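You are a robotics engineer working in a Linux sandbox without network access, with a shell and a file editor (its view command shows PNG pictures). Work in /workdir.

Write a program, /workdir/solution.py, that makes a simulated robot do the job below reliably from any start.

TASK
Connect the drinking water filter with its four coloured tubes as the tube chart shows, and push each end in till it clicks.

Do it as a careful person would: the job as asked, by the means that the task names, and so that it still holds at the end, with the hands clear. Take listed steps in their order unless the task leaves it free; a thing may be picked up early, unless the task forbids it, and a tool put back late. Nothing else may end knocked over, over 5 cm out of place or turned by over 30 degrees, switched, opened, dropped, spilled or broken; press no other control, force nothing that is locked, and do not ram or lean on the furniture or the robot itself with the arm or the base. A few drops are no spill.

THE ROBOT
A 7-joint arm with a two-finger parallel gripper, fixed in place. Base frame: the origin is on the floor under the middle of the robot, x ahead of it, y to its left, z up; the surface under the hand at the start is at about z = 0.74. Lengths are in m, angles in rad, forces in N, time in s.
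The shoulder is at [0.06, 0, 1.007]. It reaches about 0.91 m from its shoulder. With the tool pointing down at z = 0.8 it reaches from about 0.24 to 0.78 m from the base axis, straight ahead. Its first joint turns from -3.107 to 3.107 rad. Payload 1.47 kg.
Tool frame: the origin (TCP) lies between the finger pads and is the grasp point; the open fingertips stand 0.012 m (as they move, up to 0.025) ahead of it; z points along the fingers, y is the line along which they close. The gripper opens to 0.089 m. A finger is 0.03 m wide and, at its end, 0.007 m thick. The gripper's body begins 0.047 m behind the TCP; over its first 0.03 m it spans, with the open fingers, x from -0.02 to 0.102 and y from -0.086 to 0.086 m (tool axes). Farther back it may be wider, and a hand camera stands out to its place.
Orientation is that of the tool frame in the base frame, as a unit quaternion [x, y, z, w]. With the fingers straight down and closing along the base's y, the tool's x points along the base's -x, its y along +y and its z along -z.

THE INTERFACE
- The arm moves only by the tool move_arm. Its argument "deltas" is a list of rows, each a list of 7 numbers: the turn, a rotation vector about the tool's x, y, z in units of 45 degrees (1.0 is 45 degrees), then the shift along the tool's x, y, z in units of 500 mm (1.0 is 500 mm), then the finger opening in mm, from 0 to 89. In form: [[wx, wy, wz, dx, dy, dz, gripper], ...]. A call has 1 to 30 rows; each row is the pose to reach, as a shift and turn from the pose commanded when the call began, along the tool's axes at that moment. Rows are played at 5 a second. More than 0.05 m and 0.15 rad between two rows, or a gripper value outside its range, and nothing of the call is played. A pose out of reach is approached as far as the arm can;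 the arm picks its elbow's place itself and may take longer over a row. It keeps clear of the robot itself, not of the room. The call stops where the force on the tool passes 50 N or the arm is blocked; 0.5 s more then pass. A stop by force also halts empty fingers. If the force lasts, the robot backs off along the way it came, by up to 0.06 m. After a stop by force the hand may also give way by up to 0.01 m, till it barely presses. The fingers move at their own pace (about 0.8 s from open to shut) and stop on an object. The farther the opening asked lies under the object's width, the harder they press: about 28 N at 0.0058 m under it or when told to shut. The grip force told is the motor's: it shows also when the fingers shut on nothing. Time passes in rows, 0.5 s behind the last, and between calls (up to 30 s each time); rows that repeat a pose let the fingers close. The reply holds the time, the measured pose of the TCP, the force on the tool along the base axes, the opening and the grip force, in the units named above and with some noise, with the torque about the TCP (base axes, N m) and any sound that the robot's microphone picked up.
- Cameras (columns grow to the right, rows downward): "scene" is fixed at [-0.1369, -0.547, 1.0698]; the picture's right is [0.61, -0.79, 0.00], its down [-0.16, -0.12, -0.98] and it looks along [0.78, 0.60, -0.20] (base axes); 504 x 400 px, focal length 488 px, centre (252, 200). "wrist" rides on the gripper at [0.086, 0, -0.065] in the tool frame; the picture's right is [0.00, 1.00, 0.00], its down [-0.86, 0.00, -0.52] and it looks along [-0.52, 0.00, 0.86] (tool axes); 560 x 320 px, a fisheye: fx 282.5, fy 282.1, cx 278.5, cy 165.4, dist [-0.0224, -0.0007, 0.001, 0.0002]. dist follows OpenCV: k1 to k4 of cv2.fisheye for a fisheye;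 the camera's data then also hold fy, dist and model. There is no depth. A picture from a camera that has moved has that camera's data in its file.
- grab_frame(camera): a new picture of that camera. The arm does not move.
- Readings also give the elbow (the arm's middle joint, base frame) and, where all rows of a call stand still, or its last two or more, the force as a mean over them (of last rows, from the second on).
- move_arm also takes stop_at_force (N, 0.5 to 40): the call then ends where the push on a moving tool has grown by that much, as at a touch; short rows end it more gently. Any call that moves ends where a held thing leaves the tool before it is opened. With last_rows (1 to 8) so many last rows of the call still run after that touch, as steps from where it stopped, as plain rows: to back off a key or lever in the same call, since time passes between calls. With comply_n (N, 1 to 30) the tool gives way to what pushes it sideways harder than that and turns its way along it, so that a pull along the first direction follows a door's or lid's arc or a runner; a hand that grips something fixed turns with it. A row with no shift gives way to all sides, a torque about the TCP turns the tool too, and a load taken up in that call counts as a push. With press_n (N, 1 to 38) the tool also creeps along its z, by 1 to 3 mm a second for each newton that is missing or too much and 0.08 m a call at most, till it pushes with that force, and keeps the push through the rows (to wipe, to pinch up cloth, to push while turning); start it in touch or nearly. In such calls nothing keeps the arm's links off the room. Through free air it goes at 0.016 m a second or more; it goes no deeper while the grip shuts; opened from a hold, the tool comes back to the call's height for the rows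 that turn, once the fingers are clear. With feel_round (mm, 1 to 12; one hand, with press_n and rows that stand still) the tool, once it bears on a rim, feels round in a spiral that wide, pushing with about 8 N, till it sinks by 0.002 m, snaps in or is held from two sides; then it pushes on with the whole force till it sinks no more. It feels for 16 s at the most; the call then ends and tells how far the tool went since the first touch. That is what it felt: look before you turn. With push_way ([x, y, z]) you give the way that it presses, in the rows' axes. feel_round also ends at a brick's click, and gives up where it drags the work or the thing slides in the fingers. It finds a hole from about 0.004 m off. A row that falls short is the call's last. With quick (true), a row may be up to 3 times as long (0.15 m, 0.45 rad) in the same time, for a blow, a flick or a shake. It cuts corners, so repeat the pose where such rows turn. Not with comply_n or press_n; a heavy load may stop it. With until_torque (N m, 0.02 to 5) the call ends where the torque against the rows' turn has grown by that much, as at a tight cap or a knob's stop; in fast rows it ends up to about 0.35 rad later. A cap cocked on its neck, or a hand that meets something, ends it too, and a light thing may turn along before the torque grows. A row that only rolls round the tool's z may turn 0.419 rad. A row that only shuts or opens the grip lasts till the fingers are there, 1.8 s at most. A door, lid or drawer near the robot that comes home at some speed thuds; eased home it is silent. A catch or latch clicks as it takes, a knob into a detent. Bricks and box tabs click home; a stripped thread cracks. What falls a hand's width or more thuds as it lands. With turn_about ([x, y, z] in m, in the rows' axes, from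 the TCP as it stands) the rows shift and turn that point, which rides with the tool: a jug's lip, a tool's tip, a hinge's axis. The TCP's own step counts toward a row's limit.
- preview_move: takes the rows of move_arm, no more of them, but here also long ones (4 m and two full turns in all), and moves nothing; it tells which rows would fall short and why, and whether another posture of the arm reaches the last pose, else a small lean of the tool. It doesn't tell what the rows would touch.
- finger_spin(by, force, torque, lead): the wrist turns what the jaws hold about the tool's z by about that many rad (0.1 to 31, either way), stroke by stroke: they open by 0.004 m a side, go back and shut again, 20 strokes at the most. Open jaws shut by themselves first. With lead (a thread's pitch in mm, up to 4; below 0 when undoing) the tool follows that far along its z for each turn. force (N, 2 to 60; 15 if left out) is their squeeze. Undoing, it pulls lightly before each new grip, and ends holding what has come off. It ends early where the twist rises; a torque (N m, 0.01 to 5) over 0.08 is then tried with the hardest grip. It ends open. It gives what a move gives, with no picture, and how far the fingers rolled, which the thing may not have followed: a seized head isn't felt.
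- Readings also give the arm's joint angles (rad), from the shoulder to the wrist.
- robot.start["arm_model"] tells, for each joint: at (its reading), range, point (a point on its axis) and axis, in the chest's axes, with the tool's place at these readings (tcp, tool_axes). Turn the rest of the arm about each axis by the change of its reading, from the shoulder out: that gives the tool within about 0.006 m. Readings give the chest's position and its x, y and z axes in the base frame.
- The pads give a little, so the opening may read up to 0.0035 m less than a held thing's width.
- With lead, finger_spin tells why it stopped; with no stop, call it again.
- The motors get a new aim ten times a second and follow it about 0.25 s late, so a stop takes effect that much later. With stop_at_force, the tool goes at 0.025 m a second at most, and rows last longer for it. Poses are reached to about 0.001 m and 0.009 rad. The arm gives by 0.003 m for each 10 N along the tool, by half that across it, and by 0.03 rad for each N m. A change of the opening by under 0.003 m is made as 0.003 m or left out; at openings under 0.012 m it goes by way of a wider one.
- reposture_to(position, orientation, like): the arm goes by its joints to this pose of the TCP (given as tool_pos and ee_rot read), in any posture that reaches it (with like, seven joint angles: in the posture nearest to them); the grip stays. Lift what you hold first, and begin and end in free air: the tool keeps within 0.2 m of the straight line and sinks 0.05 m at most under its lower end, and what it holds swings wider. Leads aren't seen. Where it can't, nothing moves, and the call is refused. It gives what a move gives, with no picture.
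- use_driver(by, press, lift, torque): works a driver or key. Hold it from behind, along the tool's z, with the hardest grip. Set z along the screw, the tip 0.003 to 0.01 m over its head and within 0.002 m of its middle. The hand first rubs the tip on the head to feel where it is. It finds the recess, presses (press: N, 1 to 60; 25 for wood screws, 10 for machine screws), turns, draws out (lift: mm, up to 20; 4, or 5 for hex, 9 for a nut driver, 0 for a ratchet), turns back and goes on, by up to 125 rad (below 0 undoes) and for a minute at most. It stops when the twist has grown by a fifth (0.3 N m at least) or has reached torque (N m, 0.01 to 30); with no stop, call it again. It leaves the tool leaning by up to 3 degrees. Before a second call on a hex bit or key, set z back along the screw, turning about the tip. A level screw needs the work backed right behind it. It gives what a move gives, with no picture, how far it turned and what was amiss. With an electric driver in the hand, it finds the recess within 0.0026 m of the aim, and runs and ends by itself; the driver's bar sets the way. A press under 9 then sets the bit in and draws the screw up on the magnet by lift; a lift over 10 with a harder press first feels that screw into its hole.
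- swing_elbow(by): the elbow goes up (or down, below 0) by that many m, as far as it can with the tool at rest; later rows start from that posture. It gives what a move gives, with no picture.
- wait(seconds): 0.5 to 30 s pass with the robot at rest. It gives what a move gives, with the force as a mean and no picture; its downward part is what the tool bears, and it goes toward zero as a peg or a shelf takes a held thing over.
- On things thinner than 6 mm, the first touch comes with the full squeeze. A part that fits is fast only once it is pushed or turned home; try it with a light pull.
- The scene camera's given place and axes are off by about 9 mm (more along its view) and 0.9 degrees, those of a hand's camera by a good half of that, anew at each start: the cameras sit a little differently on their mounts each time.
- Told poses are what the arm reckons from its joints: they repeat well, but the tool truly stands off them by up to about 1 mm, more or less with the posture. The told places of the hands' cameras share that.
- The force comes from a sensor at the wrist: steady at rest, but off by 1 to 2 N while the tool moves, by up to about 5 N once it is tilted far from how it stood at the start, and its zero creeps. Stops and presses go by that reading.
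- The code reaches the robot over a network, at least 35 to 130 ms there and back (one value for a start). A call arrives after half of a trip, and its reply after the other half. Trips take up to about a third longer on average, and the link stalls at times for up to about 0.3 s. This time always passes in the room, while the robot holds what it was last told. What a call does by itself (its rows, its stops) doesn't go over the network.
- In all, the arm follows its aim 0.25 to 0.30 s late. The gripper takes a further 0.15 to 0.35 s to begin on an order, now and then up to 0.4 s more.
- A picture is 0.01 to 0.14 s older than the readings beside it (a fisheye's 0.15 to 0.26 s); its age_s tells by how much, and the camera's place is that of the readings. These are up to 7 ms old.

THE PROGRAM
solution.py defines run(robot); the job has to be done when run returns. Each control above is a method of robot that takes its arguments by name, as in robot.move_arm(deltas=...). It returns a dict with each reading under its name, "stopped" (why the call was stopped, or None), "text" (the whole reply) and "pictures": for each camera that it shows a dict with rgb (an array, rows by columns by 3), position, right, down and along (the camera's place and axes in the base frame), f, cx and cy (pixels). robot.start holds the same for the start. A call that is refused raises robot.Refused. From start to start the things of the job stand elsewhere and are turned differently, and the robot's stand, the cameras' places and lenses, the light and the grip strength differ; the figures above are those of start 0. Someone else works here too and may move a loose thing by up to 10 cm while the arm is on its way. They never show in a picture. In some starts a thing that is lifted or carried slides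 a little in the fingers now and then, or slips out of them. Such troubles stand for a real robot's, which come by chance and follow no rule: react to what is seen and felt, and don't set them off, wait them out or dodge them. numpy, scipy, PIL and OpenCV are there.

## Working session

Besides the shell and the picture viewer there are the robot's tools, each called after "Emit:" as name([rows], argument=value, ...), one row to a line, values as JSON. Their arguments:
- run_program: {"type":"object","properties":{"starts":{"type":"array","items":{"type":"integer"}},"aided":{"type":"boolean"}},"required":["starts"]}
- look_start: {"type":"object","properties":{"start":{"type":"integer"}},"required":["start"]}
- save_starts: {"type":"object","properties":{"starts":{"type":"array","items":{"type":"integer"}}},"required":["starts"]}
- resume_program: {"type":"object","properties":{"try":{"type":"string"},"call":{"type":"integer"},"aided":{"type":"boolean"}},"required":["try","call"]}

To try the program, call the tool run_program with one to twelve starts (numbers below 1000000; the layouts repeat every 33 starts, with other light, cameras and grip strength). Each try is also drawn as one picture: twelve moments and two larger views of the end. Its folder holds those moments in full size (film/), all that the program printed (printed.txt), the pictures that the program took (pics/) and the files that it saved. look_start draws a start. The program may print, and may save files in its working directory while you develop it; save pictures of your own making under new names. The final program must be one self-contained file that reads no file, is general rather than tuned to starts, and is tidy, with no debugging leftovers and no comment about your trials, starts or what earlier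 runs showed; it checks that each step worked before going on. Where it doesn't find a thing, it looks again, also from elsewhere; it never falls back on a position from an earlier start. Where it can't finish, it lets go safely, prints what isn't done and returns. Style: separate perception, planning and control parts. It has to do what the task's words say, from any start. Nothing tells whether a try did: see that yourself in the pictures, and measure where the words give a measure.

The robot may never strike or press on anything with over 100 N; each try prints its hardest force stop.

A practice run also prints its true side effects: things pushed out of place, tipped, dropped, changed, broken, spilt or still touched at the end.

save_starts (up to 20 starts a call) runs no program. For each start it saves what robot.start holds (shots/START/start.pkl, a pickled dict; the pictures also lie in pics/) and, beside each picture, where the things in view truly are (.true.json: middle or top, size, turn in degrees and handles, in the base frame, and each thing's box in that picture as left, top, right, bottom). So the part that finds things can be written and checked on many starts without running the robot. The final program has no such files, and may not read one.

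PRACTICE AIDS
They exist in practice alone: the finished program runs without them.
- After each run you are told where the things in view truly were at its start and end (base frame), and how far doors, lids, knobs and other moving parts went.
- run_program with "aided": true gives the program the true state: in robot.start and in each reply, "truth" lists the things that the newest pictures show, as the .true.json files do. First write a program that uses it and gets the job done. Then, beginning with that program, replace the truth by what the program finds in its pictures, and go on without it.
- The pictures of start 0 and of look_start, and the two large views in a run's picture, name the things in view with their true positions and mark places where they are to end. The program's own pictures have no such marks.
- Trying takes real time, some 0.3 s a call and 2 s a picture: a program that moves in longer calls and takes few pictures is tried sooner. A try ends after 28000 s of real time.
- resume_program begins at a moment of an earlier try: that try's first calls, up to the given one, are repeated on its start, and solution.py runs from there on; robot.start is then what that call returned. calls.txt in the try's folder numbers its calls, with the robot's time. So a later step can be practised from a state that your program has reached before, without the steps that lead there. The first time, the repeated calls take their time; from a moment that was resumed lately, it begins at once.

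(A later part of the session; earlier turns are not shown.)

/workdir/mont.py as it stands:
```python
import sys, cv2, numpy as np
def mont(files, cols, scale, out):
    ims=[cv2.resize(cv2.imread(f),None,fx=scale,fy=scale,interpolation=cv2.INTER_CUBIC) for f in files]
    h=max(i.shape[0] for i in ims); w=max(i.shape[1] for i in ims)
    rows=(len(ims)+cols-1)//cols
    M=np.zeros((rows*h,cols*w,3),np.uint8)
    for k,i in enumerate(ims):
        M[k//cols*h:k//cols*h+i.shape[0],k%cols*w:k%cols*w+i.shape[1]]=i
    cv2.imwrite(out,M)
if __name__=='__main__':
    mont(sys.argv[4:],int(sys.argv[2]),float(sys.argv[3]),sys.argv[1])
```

View /workdir/viz/w.png

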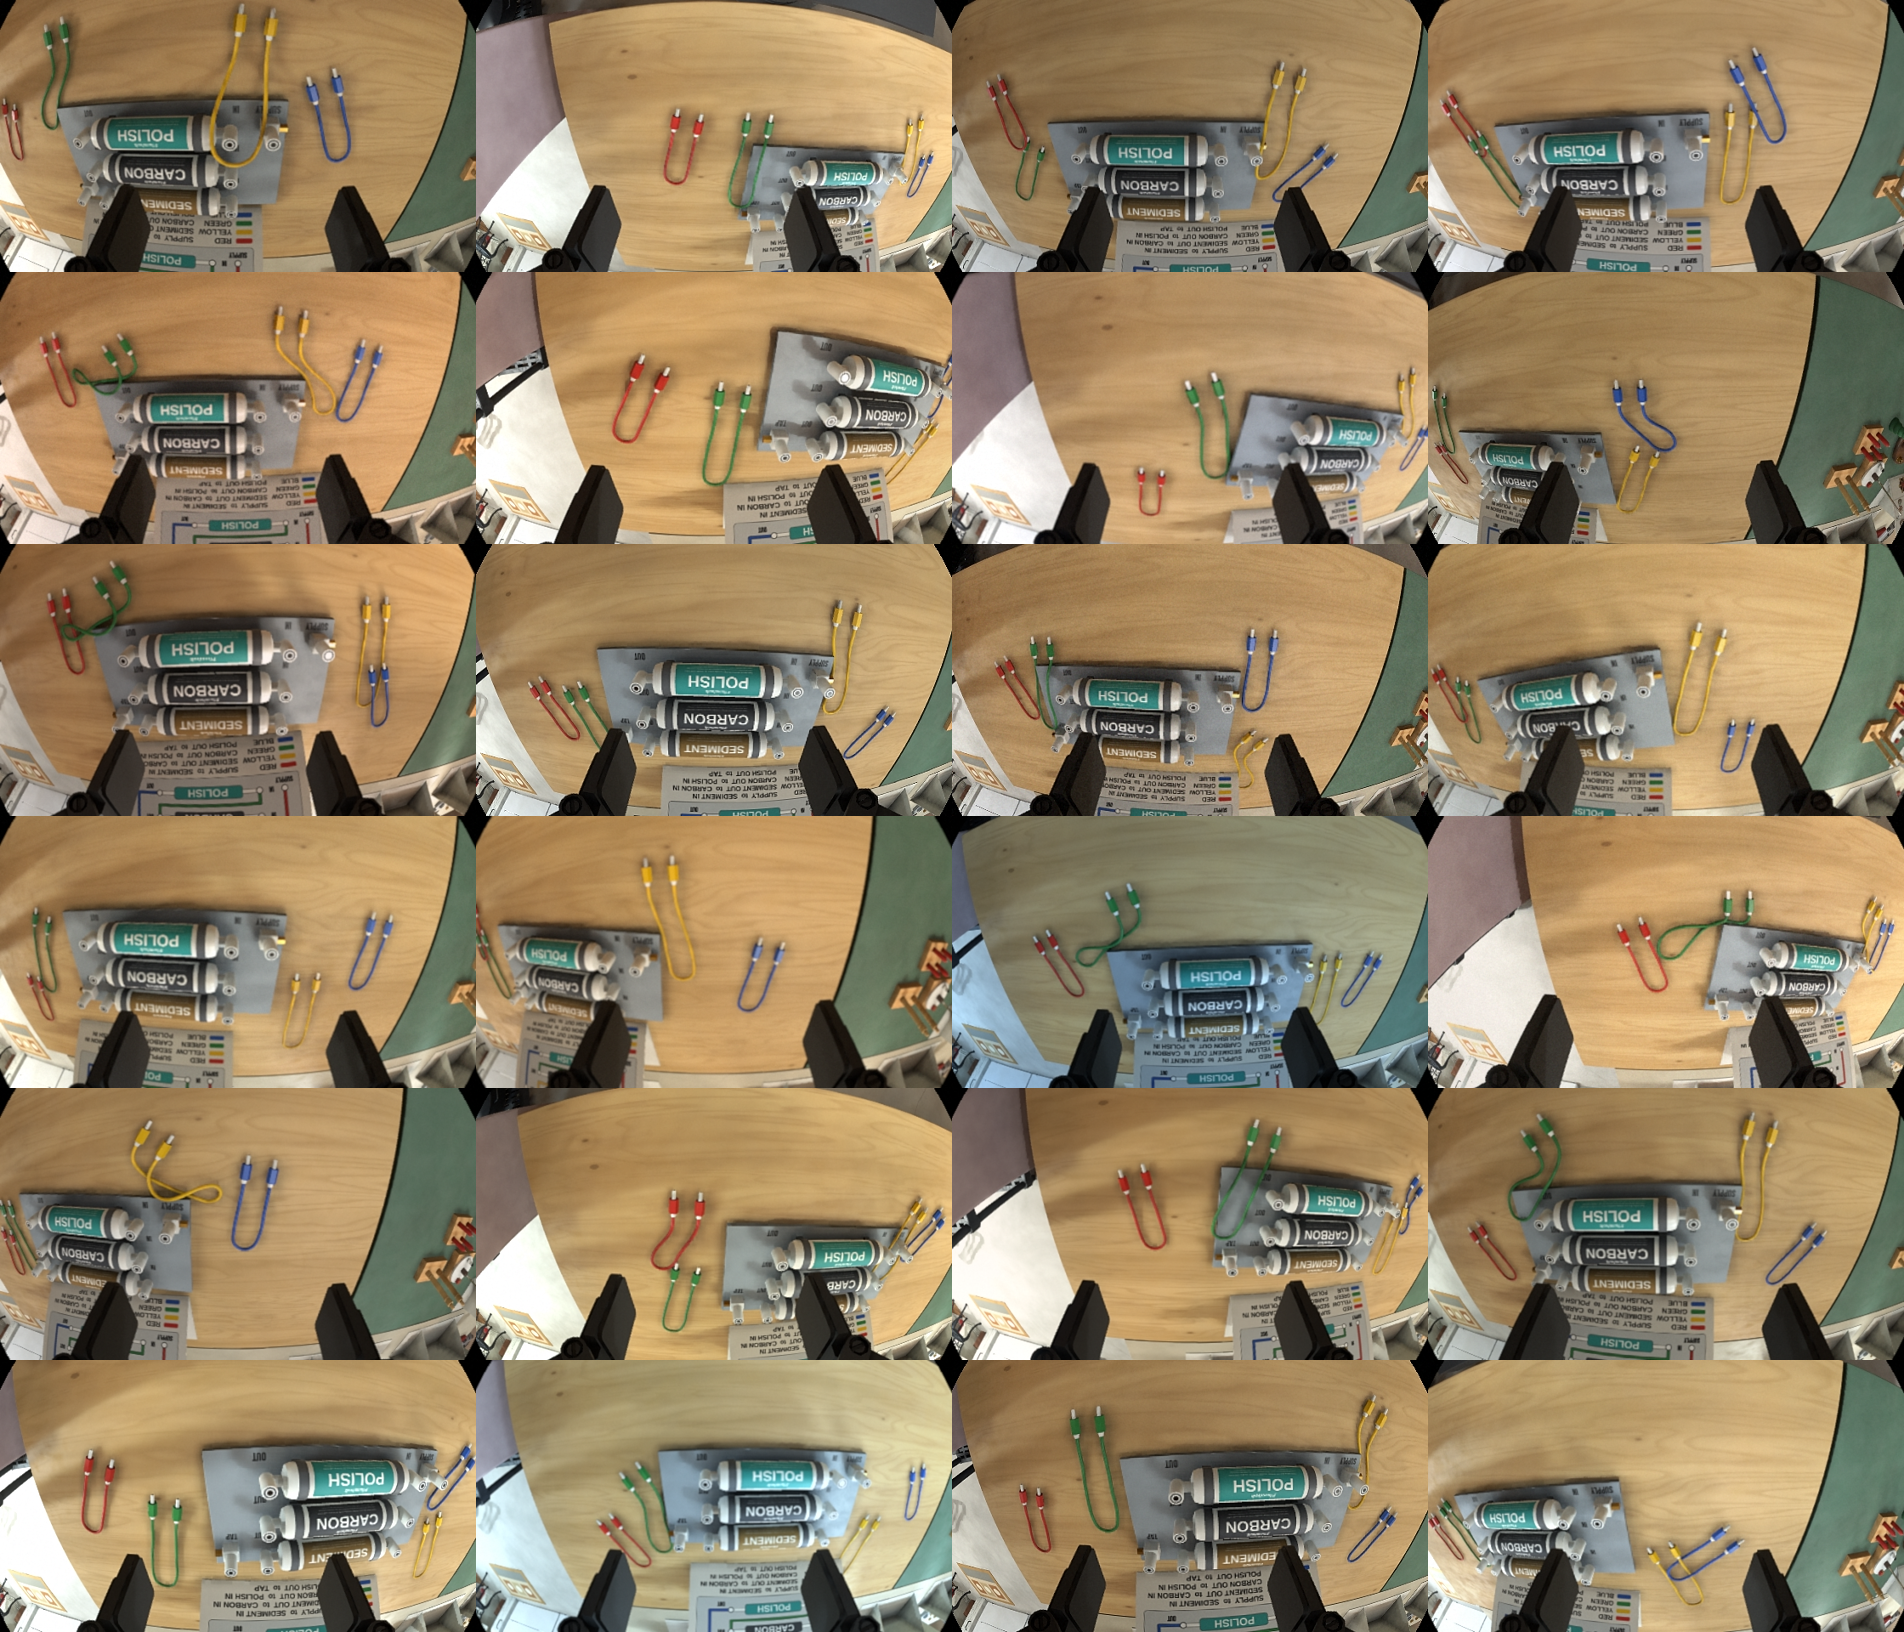

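```bash
cd /workdir; cat > summ.py <<'E'
import json,pickle,numpy as np
for s in range(36):
    T={}
    for c in('scene','wrist'):
        for t in json.load(open(f'shots/{s}/pics/000_{c}.true.json'))['things']:
            T[(t['name'],tuple(t['centre']))]=t
    st=pickle.load(open(f'shots/{s}/start.pkl','rb'))
    f=[t for t in T.values() if 'filter' in t['name']][0]; ch=([t for t in T.values() if 'chart' in t['name']]+[{'centre':0,'yaw':0}])[0]
    print(s,'tool',np.round(st['tool_pos'],2),'sh',st['chest position'][2],'F',f['centre'],f['yaw'],'C',ch['centre'],ch['yaw'])
    print('    ',' '.join(f"{t['name'][0]}({t['centre'][0]:.2f},{t['centre'][1]:.2f},{t['centre'][2]-f['foot_top_z'][0]:.3f},{t.get('yaw',0):.0f})" for t in T.values() if 'end' in t['name']))
E
python3 summ.py; cat shots/1/pics/000_scene.true.json
```

```text
0 tool [0.5  0.06 1.  ] sh 1.0069 F [0.552, 0.044, 0.778] -89.0 C [0.843, 0.081, 0.873] -91.0
     r(0.61,-0.30,0.007,-63) r(0.63,-0.34,0.007,-63) y(0.62,0.36,0.008,-100) y(0.62,0.32,0.008,-103) g(0.49,-0.21,0.007,-61) g(0.51,-0.25,0.007,-61) b(0.46,0.48,0.007,-71) b(0.47,0.44,0.007,-71)
1 tool [ 0.44 -0.12  1.06] sh 1.0071 F [0.593, -0.001, 0.778] -87.0 C 0 0
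     r(0.57,-0.41,0.007,-102) r(0.56,-0.45,0.007,-102) y(0.39,0.25,0.007,-113) y(0.37,0.21,0.007,-113) g(0.43,-0.25,0.007,-90) g(0.43,-0.29,0.007,-90) b(0.63,0.40,0.007,-114) b(0.61,0.36,0.007,-114)
2 tool [0.38 0.09 1.11] sh 1.0069 F [0.546, 0.051, 0.778] -87.0 C 0 0
     r(0.53,-0.34,0.007,-73) r(0.54,-0.38,0.007,-73) y(0.58,0.35,0.008,-66) y(0.59,0.31,0.007,-66) g(0.47,-0.23,0.007,-60) g(0.49,-0.27,0.007,-60) b(0.57,0.48,0.008,-135) b(0.53,0.45,0.008,-133)
3 tool [ 0.45 -0.3   1.04] sh 1.0071 F [0.552, 0.047, 0.778] -87.0 C 0 0
     r(0.40,-0.26,0.007,-88) r(0.40,-0.30,0.007,-88) y(0.49,0.35,0.007,-83) y(0.50,0.31,0.007,-83) g(0.53,-0.21,0.007,-110) g(0.52,-0.25,0.007,-110) b(0.55,0.45,0.007,-69) b(0.56,0.41,0.007,-69)
4 tool [ 0.46 -0.14  1.04] sh 1.0068 F [0.549, 0.005, 0.778] -88.0 C 0 0
     r(0.44,-0.37,0.007,-76) r(0.46,-0.41,0.007,-76) y(0.46,0.30,0.007,-72) y(0.47,0.26,0.007,-71) g(0.36,-0.23,0.007,-89) g(0.36,-0.27,0.007,-89) b(0.38,0.37,0.007,-90) b(0.38,0.33,0.007,-91)
{"time_s": 0.0, "things": [{"name": "red tube", "centre": [0.657, -0.448, 0.744], "corners": [[0.715, -0.441, 0.743], [0.591, -0.411, 0.747], [0.582, -0.454, 0.747], [0.713, -0.474, 0.743]], "top_z": 0.748, "box": [281, 158, 329, 173]}, {"name": "red tube end", "centre": [0.566, -0.406, 0.747], "size": [0.017, 0.015, 0.041], "yaw": -102.0, "tilt": 90, "foot_top_z": [0.74, 0.755], "box": [319, 170, 336, 179]}, {"name": "red tube end", "centre": [0.557, -0.449, 0.747], "size": [0.017, 0.015, 0.041], "yaw": -102.0, "tilt": 90, "foot_top_z": [0.74, 0.755], "box": [328, 166, 345, 174]}, {"name": "yellow tube", "centre": [0.503, 0.228, 0.744], "corners": [[0.592, 0.226, 0.743], [0.586, 0.258, 0.743], [0.414, 0.239, 0.747], [0.397, 0.198, 0.747]], "top_z": 0.748, "box": [153, 299, 284, 342]}, {"name":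 "yellow tube end", "centre": [0.391, 0.249, 0.747], "size": [0.017, 0.015, 0.041], "yaw": -113.0, "tilt": 90, "foot_top_z": [0.74, 0.755], "box": [258, 338, 283, 362]}, {"name": "yellow tube end", "centre": [0.373, 0.208, 0.747], "size": [0.017, 0.015, 0.041], "yaw": -113.0, "tilt": 90, "foot_top_z": [0.74, 0.755], "box": [282, 326, 307, 348]}, {"name": "green tube", "centre": [0.556, -0.271, 0.744], "corners": [[0.64, -0.29, 0.743], [0.64, -0.253, 0.743], [0.453, -0.249, 0.747], [0.454, -0.293, 0.747]], "top_z": 0.748, "box": [273, 185, 355, 208]}, {"name": "green tube end", "centre": [0.428, -0.25, 0.747], "size": [0.017, 0.015, 0.041], "yaw": -90.0, "tilt": 90, "foot_top_z": [0.74, 0.755], "box": [349, 204, 371, 214]}, {"name": "green tube end", "centre": [0.428, -0.293, 0.747], "size": [0.017, 0.015, 0.041], "yaw": -90.0, "tilt": 90, "foot_top_z": [0.74, 0.755], "box": [355, 197, 377, 207]}, {"name": "blue tube", "centre": [0.706, 0.343, 0.744], "corners": [[0.767, 0.331, 0.743], [0.649, 0.393, 0.747], [0.631, 0.353, 0.747], [0.756, 0.306, 0.743]], "top_z": 0.748, "box": [30, 295, 88, 348]}, {"name": "blue tube end", "centre": [0.626, 0.403, 0.747], "size": [0.017, 0.015, 0.041], "yaw": -114.0, "tilt": 90, "foot_top_z": [0.74, 0.755], "box": [51, 346, 69, 370]}, {"name": "blue tube end", "centre": [0.608, 0.363, 0.747], "size": [0.017, 0.015, 0.041], "yaw": -114.0, "tilt": 90, "foot_top_z": [0.74, 0.755], "box": [83, 334, 101, 357]}, {"name": "drinking water filter", "centre": [0.593, -0.001, 0.778], "size": [0.43, 0.224, 0.076], "yaw": -87.0, "tilt": 0, "foot_top_z": [0.74, 0.816], "box": [120, 167, 328, 319]}]}Traceback (most recent call last):
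  File "/workdir/summ.py", line 8, in <module>
    f=[t for t in T.values() if 'filter' in t['name']][0]; ch=([t for t in T.values() if 'chart' in t['name']]+[{'centre':0,'yaw':0}])[0]
      ~~~~~~~~~~~~~~~~~~~~~~~~~~~~~~~~~~~~~~~~~~~~~~~~^^^
IndexError: list index out of range
```

```bash
cd /workdir; cat > summ.py <<'E'
import json,pickle,numpy as np
for s in range(36):
    T={}
    for c in('scene','wrist'):
        for t in json.load(open(f'shots/{s}/pics/000_{c}.true.json'))['things']:
            T[(t['name'],tuple(t['centre']))]=t
    st=pickle.load(open(f'shots/{s}/start.pkl','rb'))
    d=[{'centre':0,'yaw':0}]
    f=([t for t in T.values() if 'filter' in t['name']]+d)[0]; ch=([t for t in T.values() if 'chart' in t['name']]+d)[0]
    print(s,'tool',np.round(st['tool_pos'],2),'F',f['centre'],f['yaw'],'C',ch['centre'],ch['yaw'],'|',' '.join(f"{t['name'][0]}({t['centre'][0]:.2f},{t['centre'][1]:.2f},{t.get('yaw',0):.0f})"+('' if t['centre'][2]<0.7495 else f"z{t['centre'][2]}") for t in T.values() if 'end' in t['name']))
E
python3 summ.py
```

```text
0 tool [0.5  0.06 1.  ] F [0.552, 0.044, 0.778] -89.0 C [0.843, 0.081, 0.873] -91.0 | r(0.61,-0.30,-63) r(0.63,-0.34,-63) y(0.62,0.36,-100) y(0.62,0.32,-103) g(0.49,-0.21,-61) g(0.51,-0.25,-61) b(0.46,0.48,-71) b(0.47,0.44,-71)
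1 tool [ 0.44 -0.12  1.06] F [0.593, -0.001, 0.778] -87.0 C 0 0 | r(0.57,-0.41,-102) r(0.56,-0.45,-102) y(0.39,0.25,-113) y(0.37,0.21,-113) g(0.43,-0.25,-90) g(0.43,-0.29,-90) b(0.63,0.40,-114) b(0.61,0.36,-114)
2 tool [0.38 0.09 1.11] F [0.546, 0.051, 0.778] -87.0 C 0 0 | r(0.53,-0.34,-73) r(0.54,-0.38,-73) y(0.58,0.35,-66) y(0.59,0.31,-66) g(0.47,-0.23,-60) g(0.49,-0.27,-60) b(0.57,0.48,-135) b(0.53,0.45,-133)
3 tool [ 0.45 -0.3   1.04] F [0.552, 0.047, 0.778] -87.0 C 0 0 | r(0.40,-0.26,-88) r(0.40,-0.30,-88) y(0.49,0.35,-83) y(0.50,0.31,-83) g(0.53,-0.21,-110) g(0.52,-0.25,-110) b(0.55,0.45,-69) b(0.56,0.41,-69)
4 tool [ 0.46 -0.14  1.04] F [0.549, 0.005, 0.778] -88.0 C 0 0 | r(0.44,-0.37,-76) r(0.46,-0.41,-76) y(0.46,0.30,-72) y(0.47,0.26,-71) g(0.36,-0.23,-89) g(0.36,-0.27,-89) b(0.38,0.37,-90) b(0.38,0.33,-91)
5 tool [0.38 0.37 1.11] F 0 0 C 0 0 | r(0.47,-0.28,-100) r(0.47,-0.32,-100) y(0.48,0.32,-85) y(0.48,0.27,-85) g(0.56,-0.26,-87) g(0.56,-0.30,-88) b(0.59,0.36,-112) b(0.57,0.32,-112)
6 tool [ 0.41 -0.22  1.09] F 0 0 C 0 0 | r(0.41,-0.19,-121) r(0.38,-0.23,-121) y(0.48,0.39,-114) y(0.46,0.35,-114) g(0.50,-0.19,-103) g(0.49,-0.24,-103) b(0.48,0.52,-82) b(0.48,0.47,-82)
7 tool [ 0.43 -0.08  1.11] F [0.618, 0.11, 0.778] -91.0 C 0 0 | r(0.57,-0.30,-52) r(0.59,-0.34,-52) y(0.40,0.37,-57) y(0.42,0.33,-57) g(0.45,-0.05,-101) g(0.44,-0.10,-101) b(0.52,0.53,-53) b(0.55,0.49,-53)
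8 tool [0.37 0.12 1.09] F [0.611, 0.091, 0.778] -92.0 C 0 0 | r(0.52,-0.28,-83) r(0.52,-0.33,-83) y(0.49,0.40,-104) y(0.48,0.36,-104) g(0.64,-0.18,-124) g(0.62,-0.22,-124) b(0.53,0.47,-60) b(0.55,0.43,-61)
9 tool [ 0.39 -0.05  1.06] F [0.561, -0.002, 0.778] -85.0 C 0 0 | r(0.58,-0.37,-65) r(0.60,-0.41,-65) y(0.38,0.17,-111) y(0.36,0.13,-114) g(0.43,-0.27,-99) g(0.42,-0.31,-99) b(0.59,0.44,-97) b(0.58,0.39,-97)
10 tool [0.44 0.25 1.1 ] F [0.629, 0.112, 0.778] -90.0 C 0 0 | r(0.66,-0.33,-44) r(0.67,-0.35,-56) y(0.48,0.41,-73) y(0.50,0.36,-73) g(0.55,-0.17,-111) g(0.54,-0.22,-110) b(0.51,0.53,-76) b(0.52,0.49,-76)
11 tool [0.45 0.12 1.02] F [0.542, 0.008, 0.778] -90.0 C [0.816, -0.007, 0.873] -97.0 | r(0.40,-0.24,-80) r(0.40,-0.29,-80) y(0.36,0.27,-59) y(0.38,0.23,-61) g(0.48,-0.29,-93) g(0.48,-0.33,-93) b(0.46,0.29,-86) b(0.47,0.24,-84)
12 tool [0.51 0.09 1.03] F [0.674, -0.049, 0.778] -90.0 C 0 0 | r(0.56,-0.42,-113) r(0.54,-0.47,-113) y(0.44,0.13,-96) y(0.44,0.09,-96) g(0.41,-0.21,-85) g(0.42,-0.25,-85) b(0.53,0.24,-67) b(0.54,0.20,-67)
13 tool [ 0.29 -0.29  1.07] F 0 0 C 0 0 | r(0.40,-0.31,-104) r(0.39,-0.35,-104) y(0.38,0.24,-69) y(0.39,0.20,-69) g(0.40,-0.18,-95) g(0.40,-0.22,-95) b(0.49,0.37,-79) b(0.50,0.33,-80)
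14 tool [0.38 0.07 1.06] F [0.593, -0.004, 0.778] -90.0 C 0 0 | r(0.38,-0.33,-77) r(0.39,-0.37,-78) y(0.40,0.27,-98) y(0.39,0.22,-100) g(0.56,-0.26,-127) g(0.53,-0.30,-127) b(0.57,0.39,-126) b(0.55,0.35,-126)
15 tool [0.43 0.18 1.04] F [0.623, 0.046, 0.778] -88.0 C 0 0 | r(0.45,-0.30,-66) r(0.46,-0.34,-66) y(0.50,0.34,-86) y(0.51,0.29,-86) g(0.55,-0.23,-74) g(0.56,-0.27,-74) b(0.40,0.33,-57) b(0.43,0.29,-58)
16 tool [0.4  0.03 1.08] F [0.593, -0.052, 0.778] -90.0 C 0 0 | r(0.37,-0.35,-86) r(0.38,-0.39,-86) y(0.37,0.15,-95) y(0.37,0.11,-95) g(0.40,-0.17,-64) g(0.42,-0.21,-63) b(0.42,0.31,-99) b(0.41,0.27,-99)
17 tool [ 0.43 -0.3   1.03] F [0.539, 0.004, 0.778] -93.0 C 0 0 | r(0.49,-0.38,-120) r(0.47,-0.41,-120) y(0.61,0.29,-113) y(0.59,0.26,-113) g(0.53,-0.24,-98) g(0.52,-0.29,-98) b(0.43,0.30,-120) b(0.41,0.26,-120)
18 tool [ 0.33 -0.3   1.03] F 0 0 C 0 0 | r(0.62,-0.36,-98) r(0.61,-0.40,-99) y(0.36,0.20,-63) y(0.38,0.17,-63) g(0.40,-0.26,-70) g(0.42,-0.30,-70) b(0.52,0.42,-91) b(0.52,0.38,-91)
19 tool [0.37 0.38 1.06] F 0 0 C 0 0 | r(0.63,-0.32,-78) r(0.64,-0.36,-79) y(0.62,0.36,-110) y(0.61,0.32,-110) g(0.46,-0.19,-123) g(0.44,-0.23,-123) b(0.46,0.34,-89) b(0.46,0.29,-89)
20 tool [0.46 0.04 1.05] F [0.586, 0.001, 0.778] -89.0 C [0.84, -0.008, 0.873] -83.0 | r(0.41,-0.27,-88) r(0.41,-0.32,-89) y(0.44,0.32,-80) y(0.44,0.28,-82) g(0.38,-0.15,-61) g(0.40,-0.19,-60) b(0.56,0.35,-61)z0.753 b(0.57,0.32,-69)
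21 tool [ 0.39 -0.01  1.05] F [0.567, -0.01, 0.778] -93.0 C 0 0 | r(0.52,-0.38,-72) r(0.53,-0.42,-72) y(0.38,0.25,-93) y(0.38,0.20,-93) g(0.53,-0.28,-78) g(0.54,-0.32,-78) b(0.63,0.44,-118) b(0.61,0.40,-118)
22 tool [0.39 0.06 1.08] F [0.61, -0.054, 0.778] -92.0 C 0 0 | r(0.48,-0.35,-72) r(0.49,-0.40,-72) y(0.70,0.24,-126) y(0.67,0.21,-126) g(0.45,-0.22,-97) g(0.45,-0.26,-97) b(0.44,0.22,-89) b(0.44,0.18,-89)
23 tool [0.37 0.16 1.05] F [0.582, -0.051, 0.778] -82.0 C 0 0 | r(0.47,-0.43,-76) r(0.48,-0.47,-77) y(0.43,0.25,-102) y(0.42,0.21,-102) g(0.52,-0.33,-109) g(0.51,-0.37,-113) b(0.62,0.34,-90) b(0.62,0.30,-90)
24 tool [0.41 0.14 1.06] F [0.57, 0.002, 0.778] -93.0 C 0 0 | r(0.63,-0.39,-103) r(0.62,-0.43,-103) y(0.61,0.30,-89) y(0.61,0.26,-89) g(0.47,-0.27,-122) g(0.45,-0.30,-122) b(0.48,0.44,-94) b(0.48,0.39,-94)
25 tool [0.41 0.22 1.06] F 0 0 C 0 0 | r(0.40,-0.40,-93) r(0.40,-0.45,-93) y(0.39,0.15,-90) y(0.39,0.11,-90) g(0.49,-0.40,-91) g(0.49,-0.45,-91) b(0.54,0.34,-101) b(0.54,0.30,-101)
26 tool [0.42 0.   1.09] F [0.657, 0.049, 0.778] -88.0 C 0 0 | r(0.52,-0.30,-73) r(0.53,-0.34,-73) y(0.58,0.35,-83) y(0.59,0.30,-83) g(0.44,-0.10,-73) g(0.45,-0.15,-72) b(0.58,0.50,-103) b(0.57,0.45,-103)
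27 tool [ 0.36 -0.28  1.1 ] F 0 0 C 0 0 | r(0.47,-0.32,-71) r(0.48,-0.36,-71) y(0.39,0.28,-110) y(0.38,0.23,-110) g(0.41,-0.12,-84) g(0.41,-0.16,-87) b(0.43,0.36,-87) b(0.43,0.32,-87)
28 tool [0.41 0.35 1.06] F 0 0 C 0 0 | r(0.57,-0.27,-106) r(0.56,-0.31,-106) y(0.39,0.24,-129) y(0.37,0.21,-128) g(0.48,-0.22,-95) g(0.48,-0.26,-95) b(0.44,0.41,-99) b(0.43,0.37,-99)
29 tool [ 0.4  -0.22  1.04] F [0.637, 0.011, 0.778] -92.0 C 0 0 | r(0.48,-0.25,-96) r(0.48,-0.29,-96) y(0.49,0.27,-118) y(0.47,0.23,-120) g(0.64,-0.26,-105) g(0.63,-0.30,-105) b(0.51,0.38,-126) b(0.49,0.34,-126)
30 tool [ 0.4  -0.23  1.09] F [0.546, 0.039, 0.778] -91.0 C 0 0 | r(0.45,-0.31,-79) r(0.45,-0.35,-79) y(0.49,0.34,-84) y(0.50,0.30,-84) g(0.37,-0.08,-103) g(0.36,-0.12,-103) b(0.43,0.39,-123) b(0.41,0.36,-122)
31 tool [0.42 0.07 1.07] F [0.595, -0.012, 0.778] -90.0 C 0 0 | r(0.57,-0.36,-69) r(0.59,-0.41,-69) y(0.38,0.25,-101) y(0.38,0.21,-101) g(0.36,-0.13,-60) g(0.39,-0.17,-59) b(0.59,0.42,-118) b(0.57,0.38,-118)
32 tool [ 0.43 -0.18  1.01] F [0.548, -0.004, 0.778] -87.0 C 0 0 | r(0.47,-0.38,-117) r(0.46,-0.42,-117) y(0.58,0.30,-69) y(0.60,0.26,-69) g(0.55,-0.27,-101) g(0.54,-0.32,-101) b(0.43,0.36,-123) b(0.41,0.32,-123)
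33 tool [ 0.39 -0.06  1.1 ] F [0.552, 0.044, 0.778] -89.0 C 0 0 | r(0.61,-0.30,-63) r(0.63,-0.34,-63) y(0.62,0.36,-100) y(0.62,0.32,-103) g(0.49,-0.21,-61) g(0.51,-0.25,-61) b(0.46,0.48,-71) b(0.47,0.44,-71)
34 tool [ 0.45 -0.11  1.03] F [0.593, -0.001, 0.778] -87.0 C 0 0 | r(0.57,-0.41,-102) r(0.56,-0.45,-102) y(0.39,0.25,-113) y(0.37,0.21,-113) g(0.43,-0.25,-90) g(0.43,-0.29,-90) b(0.63,0.40,-114) b(0.61,0.36,-114)
35 tool [0.34 0.33 1.04] F [0.546, 0.051, 0.778] -87.0 C 0 0 | r(0.53,-0.34,-73) r(0.54,-0.38,-73) y(0.58,0.35,-66) y(0.59,0.31,-66) g(0.47,-0.23,-60) g(0.49,-0.27,-60) b(0.57,0.48,-135) b(0.53,0.45,-133)
```

```bash
cd /workdir; mkdir -p dev; cat > dev/base.py <<'E'
import time, pickle
import numpy as np, cv2
from scipy.spatial.transform import Rotation as Rot

def unit(v):
    v=np.asarray(v,float); return v/np.linalg.norm(v)

def tool_frame(z, x):
    z=unit(z); x=unit(np.asarray(x,float)-z*np.dot(x,z))
    return np.column_stack([x,np.cross(z,x),z])

class Arm:
    def __init__(s, robot):
        s.robot=robot; s.log=[]; s.take(robot.start); s.grip=robot.start['gripper_width']*1000
        s.grip=min(89,s.grip)
    def take(s,r):
        s.last=r; s.p=np.array(r['tool_pos'],float); s.R=Rot.from_quat(r['ee_rot']).as_matrix(); return r
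    def rows(s,p,R,grip,step=0.04,turn=0.12,hold=0):
        d=s.R.T@(np.asarray(p)-s.p); w=Rot.from_matrix(s.R.T@R).as_rotvec()
        n=int(max(1,np.ceil(np.linalg.norm(d)/step),np.ceil(np.linalg.norm(w)/turn)))
        rows=[[*(w*k/n/(np.pi/4)),*(d*k/n/0.5),grip] for k in range(1,n+1)]
        return [[float(v) for v in r] for r in rows+[rows[-1]]*hold]
    def go(s,p=None,R=None,grip=None,step=0.04,turn=0.12,hold=0,**kw):
        p=s.p if p is None else p; R=s.R if R is None else R
        if grip is not None: s.grip=grip
        for _ in range(8):
            rows=s.rows(p,R,s.grip,step,turn,hold)
            r=s.take(s.robot.move_arm(deltas=rows[:30],**kw))
            if len(rows)<=30 or r['stopped']: break
        print('go t=%.1f'%r['t'],np.round(s.p,4),'err',np.round((s.p-p)*1000,1),'%.3f'%Rot.from_matrix(s.R.T@R).magnitude(),'F',r['contact_force'],'w',r['gripper_width'],r['grip_force'],r['stopped'])
        return r
    def snap(s,name,cams=('wrist',)):
        for c in cams:
            r=s.robot.grab_frame(camera=c)
            pic=dict(r['pictures'][c])
            pickle.dump({'pic':pic,'p':s.p,'R':s.R,'truth':r.get('truth'),'q':s.last['joint angles'],'w':s.last['gripper_width']},open(f'{name}_{c}.pkl','wb'))
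        return r
E
cat > dev/e1.py <<'E'
def run(robot):
    a=Arm(robot)
    T=robot.start['truth']; print(T)
    T=T['things'] if isinstance(T,dict) else T
    down=np.array([0,0,-1.])
    R0=tool_frame(down,[-1,0,0])
    t0=time.time()
    r=a.go([0.45,0.0,0.98],R0); print(r['text'], r.keys(), type(r['pictures']), list(r['pictures'].keys()), time.time()-t0)
    Rv=tool_frame([-0.52,0,-0.86],[-1,0,0])
    a.go([0.50,0.13,0.90],Rv); a.snap('p1')
    a.go([0.50,-0.13,0.90],Rv); a.snap('p2')
    a.go([0.50,0.0,1.0],Rv); a.snap('p3')
    e=[t for t in T if t['name']=='green tube end'][0]
    c=np.array(e['centre']); yaw=np.radians(e['yaw']-90); d=np.array([np.cos(yaw),np.sin(yaw),0])
    R=tool_frame(down,d)
    a.go(c+[0,0,0.2],R,grip=40)
    a.go(c+[0,0,0.06],R); a.snap('e1')
    a.go(c+[0,0,0.022]-d*0.008,R,grip=35); a.snap('e2')
    r=a.go(grip=0,hold=5); print(r['text']); a.snap('e3')
    a.go(c+[0,0,0.10],R); a.snap('e4',('wrist','scene'))
    a.go([0.35,0.1,0.95],R); a.snap('e5',('wrist','scene'))
    a.go([0.35,0.3,1.0],R); a.snap('e6',('wrist','scene'))
    a.go([0.35,0.3,1.0],tool_frame([0.7,0,-0.7],[-1,0,0])); a.snap('e7',('wrist','scene'))
    print(time.time()-t0)
E
cat dev/base.py dev/e1.py > solution.py
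```

```text
(no output)
```

Emit:
run_program(starts=[4], aided=true)

```text
start 4: the program ran to its end; ended at 23 s after 26 calls; force stops 0; side effects: purifier green tube a is still touched; picture: runs/004_start4/film.png
truly, at the start (base frame, m): red tube middle [0.544, -0.366, 0.744]; red tube end middle [0.444, -0.369, 0.747], turned -76.0 degrees; red tube end middle [0.455, -0.411, 0.747], turned -76.0 degrees; yellow tube middle [0.586, 0.316, 0.744]; yellow tube end middle [0.457, 0.296, 0.747], turned -72.0 degrees; yellow tube end middle [0.471, 0.255, 0.747], turned -71.0 degrees; green tube middle [0.491, -0.244, 0.744]; green tube end middle [0.363, -0.225, 0.747], turned -89.0 degrees; green tube end middle [0.364, -0.269, 0.747], turned -89.0 degrees; blue tube middle [0.477, 0.349, 0.744]; blue tube end middle [0.38, 0.372, 0.747], turned -90.0 degrees; blue tube end middle [0.379, 0.328, 0.747], turned -91.0 degrees; drinking water filter middle [0.549, 0.005, 0.778], turned -88.0 degrees
truly, at the end (base frame, m): red tube middle [0.544, -0.366, 0.744]; red tube end middle [0.444, -0.369, 0.747], turned -76.0 degrees; red tube end middle [0.455, -0.411, 0.747], turned -76.0 degrees; yellow tube middle [0.597, 0.333, 0.744]; yellow tube end middle [0.468, 0.357, 0.752], turned -91.0 degrees; yellow tube end middle [0.474, 0.341, 0.747], turned -107.0 degrees; green tube middle [0.406, 0.147, 0.862]; green tube end middle [0.354, 0.297, 0.975], turned -91.0 degrees; green tube end middle [0.328, 0.044, 0.757], turned -110.0 degrees; blue tube middle [0.475, 0.388, 0.744]; blue tube end middle [0.378, 0.37, 0.747], turned -68.0 degrees; blue tube end middle [0.388, 0.342, 0.747], turned -72.0 degrees; drinking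 water filter middle [0.486, 0.102, 0.778], turned -108.0 degrees
5, 0.778], 'size': [0.43, 0.224, 0.076], 'yaw': -88.0, 'tilt': 0, 'foot_top_z': [0.74, 0.816]}]
go t=1.4 [4.497e-01 1.000e-04 9.800e-01] err [-0.3  0.1  0. ] 0.003 F [0.1, -0.1, -0.5] w 0.0887 0.0 None
t: 1.4
tool_pos: [0.4497, 0.0001, 0.98]
ee_rot: [0.001, 1.0, -0.001, -0.001]
contact_force: [0.1, -0.1, -0.5]
ft_torque: [0.02, 0.01, 0.0]
gripper_width: 0.0887
grip_force: 0.0
joint angles: [-0.595, -0.323, 0.541, 2.283, 0.178, 1.147, 2.991]
elbow: [0.0341, 0.0501, 1.2991]
joints allow a turn about the tool's z of: [0.873, -6.283]
chest position: [0.0003, 0.0001, 1.0068]
chest axes: [[1.0, 0.0, 0.0], [0.0, 1.0, 0.0], [0.0, 0.0, 1.0]] dict_keys(['stopped', 'text', 't', 'tool_pos', 'ee_rot', 'contact_force', 'ft_torque', 'gripper_width', 'grip_force', 'joint angles', 'elbow', "joints allow a turn about the tool's z of", 'chest position', 'chest axes', 'truth', 'pictures']) <class 'dict'> [] 1.1006011962890625
go t=3.4 [0.5008 0.1307 0.9007] err [0.8 0.7 0.7] 0.004 F [0.6, -0.6, 0.2] w 0.0887 0.0 None
go t=5.6 [ 0.5    -0.1309  0.9003] err [ 0.  -0.9  0.3] 0.004 F [0.2, -0.6, 0.1] w 0.0887 0.1 None
go t=7.3 [0.4988 0.0015 0.9997] err [-1.2  1.5 -0.3] 0.009 F [0.2, -0.4, 0.0] w 0.0887 0.1 None
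go t=9.4 [ 0.3628 -0.2255  0.9472] err [-0.2 -0.5  0.2] 0.005 F [0.4, 0.0, -0.2] w 0.0401 0.1 None
go t=10.8 [ 0.3632 -0.2252  0.8073] err [ 0.2 -0.2  0.3] 0.007 F [0.0, 0.0, 0.3] w 0.0401 0.1 None
go t=12.3 [ 0.3712 -0.2248  0.7688] err [ 0.2  0.1 -0.2] 0.013 F [0.0, 0.2, 0.0] w 0.0352 0.0 None
go t=14.8 [ 0.3711 -0.2248  0.7688] err [-0.1  0.   0. ] 0.000 F [-0.3, -0.1, 0.1] w 0.0167 27.7 None
t: 14.8
tool_pos: [0.3711, -0.2248, 0.7688]
ee_rot: [-0.012, 1.0, -0.004, 0.004]
contact_force: [-0.3, -0.1, 0.1]
mean force: [-0.15, -0.02, 0.06]
ft_torque: [0.0, -0.05, 0.0]
gripper_width: 0.0167
grip_force: 27.7
joint angles: [-1.653, 0.237, 0.967, 2.559, -0.436, 0.475, 2.812]
elbow: [0.095, -0.101, 1.285]
joints allow a turn about the tool's z of: [0.349, -6.283]
chest position: [0.0003, 0.0001, 1.0068]
chest axes: [[1.0, 0.0, 0.0], [0.0, 1.0, 0.0], [0.0, 0.0, 1.0]]
go t=16.0 [ 0.3636 -0.2256  0.8473] err [ 0.6 -0.6  0.3] 0.007 F [-0.1, -0.2, -0.3] w 0.0167 28.3 None
go t=19.0 [0.3488 0.1002 0.9504] err [-1.2  0.2  0.4] 0.006 F [0.1, -0.7, -0.6] w 0.0167 27.8 None
go t=21.0 [0.3502 0.2975 0.9977] err [ 0.2 -2.5 -2.3] 0.012 F [1.0, -6.3, -4.9] w 0.0167 27.5 None
go t=23.0 [0.3513 0.2977 0.9971] err [ 1.3 -2.3 -2.9] 0.307 F [0.9, -8.2, -7.3] w 0.0173 28.5 None
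52.28418779373169
```

View /workdir/runs/004_start4/film.png

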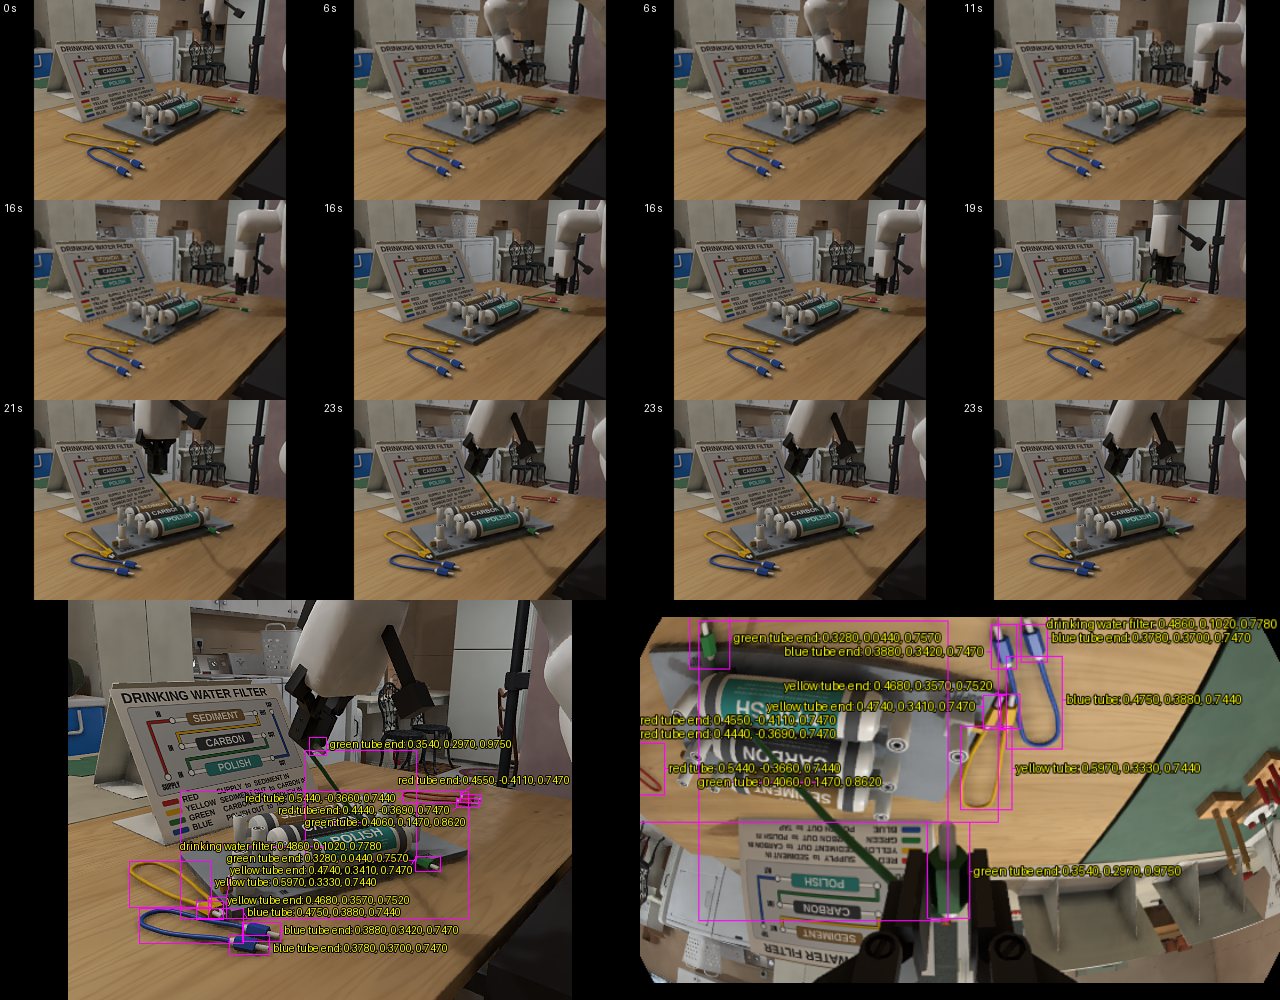

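```bash
cd /workdir; ls -R runs/004_start4 | head -80; cat runs/004_start4/calls.txt | head -30; head -c 1500 runs/004_start4/printed.txt
```

```text
runs/004_start4:
calls.txt
e1_wrist.pkl
e2_wrist.pkl
e3_wrist.pkl
e4_scene.pkl
e4_wrist.pkl
e5_scene.pkl
e5_wrist.pkl
e6_scene.pkl
e6_wrist.pkl
e7_scene.pkl
e7_wrist.pkl
film
film.png
p1_wrist.pkl
p2_wrist.pkl
p3_wrist.pkl
pics
printed.txt
solution.py

runs/004_start4/film:
00_0s.png
01_6s.png
02_6s.png
03_11s.png
04_16s.png
05_16s.png
06_16s.png
07_19s.png
08_21s.png
09_23s.png
10_23s.png
11_23s.png

runs/004_start4/pics:
000_scene.json
000_scene.png
000_wrist.json
000_wrist.png
003_wrist.json
003_wrist.png
006_wrist.json
006_wrist.png
008_wrist.json
008_wrist.png
012_wrist.json
012_wrist.png
014_wrist.json
014_wrist.png
016_wrist.json
016_wrist.png
019_wrist.json
019_wrist.png
020_scene.json
020_scene.png
022_wrist.json
022_wrist.png
023_scene.json
023_scene.png
025_wrist.json
025_wrist.png
026_scene.json
026_scene.png
028_wrist.json
028_wrist.png
029_scene.json
029_scene.png
1 1.4 s move_arm
2 3.4 s move_arm
3 3.5 s grab_frame
4 5.6 s move_arm
5 5.7 s grab_frame
6 7.3 s move_arm
7 7.4 s grab_frame
8 9.4 s move_arm
9 10.8 s move_arm
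10 10.9 s grab_frame
11 12.3 s move_arm
12 12.3 s grab_frame
13 14.8 s move_arm
14 14.8 s grab_frame
15 16.0 s move_arm
16 16.1 s grab_frame
17 16.2 s grab_frame
18 19.0 s move_arm
19 19.1 s grab_frame
20 19.2 s grab_frame
21 21.0 s move_arm
22 21.0 s grab_frame
23 21.1 s grab_frame
24 23.0 s move_arm
25 23.1 s grab_frame
26 23.1 s grab_frame
[{'name': 'red tube', 'centre': [0.544, -0.366, 0.744], 'corners': [[0.606, -0.365, 0.743], [0.593, -0.335, 0.743], [0.469, -0.362, 0.747], [0.479, -0.405, 0.747]], 'top_z': 0.748}, {'name': 'red tube end', 'centre': [0.444, -0.369, 0.747], 'size': [0.017, 0.015, 0.041], 'yaw': -76.0, 'tilt': 90, 'foot_top_z': [0.74, 0.755]}, {'name': 'red tube end', 'centre': [0.455, -0.411, 0.747], 'size': [0.017, 0.015, 0.041], 'yaw': -76.0, 'tilt': 90, 'foot_top_z': [0.74, 0.755]}, {'name': 'yellow tube', 'centre': [0.586, 0.316, 0.744], 'corners': [[0.673, 0.325, 0.743], [0.666, 0.358, 0.743], [0.482, 0.304, 0.747], [0.495, 0.263, 0.747]], 'top_z': 0.748}, {'name': 'yellow tube end', 'centre': [0.457, 0.296, 0.747], 'size': [0.017, 0.015, 0.041], 'yaw': -72.0, 'tilt': 90, 'foot_top_z': [0.74, 0.755]}, {'name': 'yellow tube end', 'centre': [0.471, 0.255, 0.747], 'size': [0.017, 0.015, 0.041], 'yaw': -71.0, 'tilt': 90, 'foot_top_z': [0.74, 0.755]}, {'name': 'green tube', 'centre': [0.491, -0.244, 0.744], 'corners': [[0.576, -0.261, 0.743], [0.575, -0.225, 0.743], [0.389, -0.224, 0.747], [0.39, -0.268, 0.747]], 'top_z': 0.748}, {'name': 'green tube end', 'centre': [0.363, -0.225, 0.747], 'size': [0.017, 0.015, 0.041], 'yaw': -89.0, 'tilt': 90, 'foot_top_z': [0.74, 0.755]}, {'name': 'green tube end', 'centre': [0.364, -0.269, 0.747], 'size': [0.017, 0.015, 0.041], 'yaw': -89.0, 'tilt': 90, 'foot_top_z': [0.74, 0.755]}, {'name': 'blue tube', 'centre':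 [0.477, 0.349, 0.744], 'corners': [[0.538
```

```bash
cd /workdir; P=runs/004_start4/pics; python3 mont.py viz/a.png 2 1.7 $P/003_wrist.png $P/006_wrist.png $P/008_wrist.png $P/012_wrist.png $P/014_wrist.png $P/016_wrist.png $P/019_wrist.png $P/022_wrist.png
```

```text
(no output)
```

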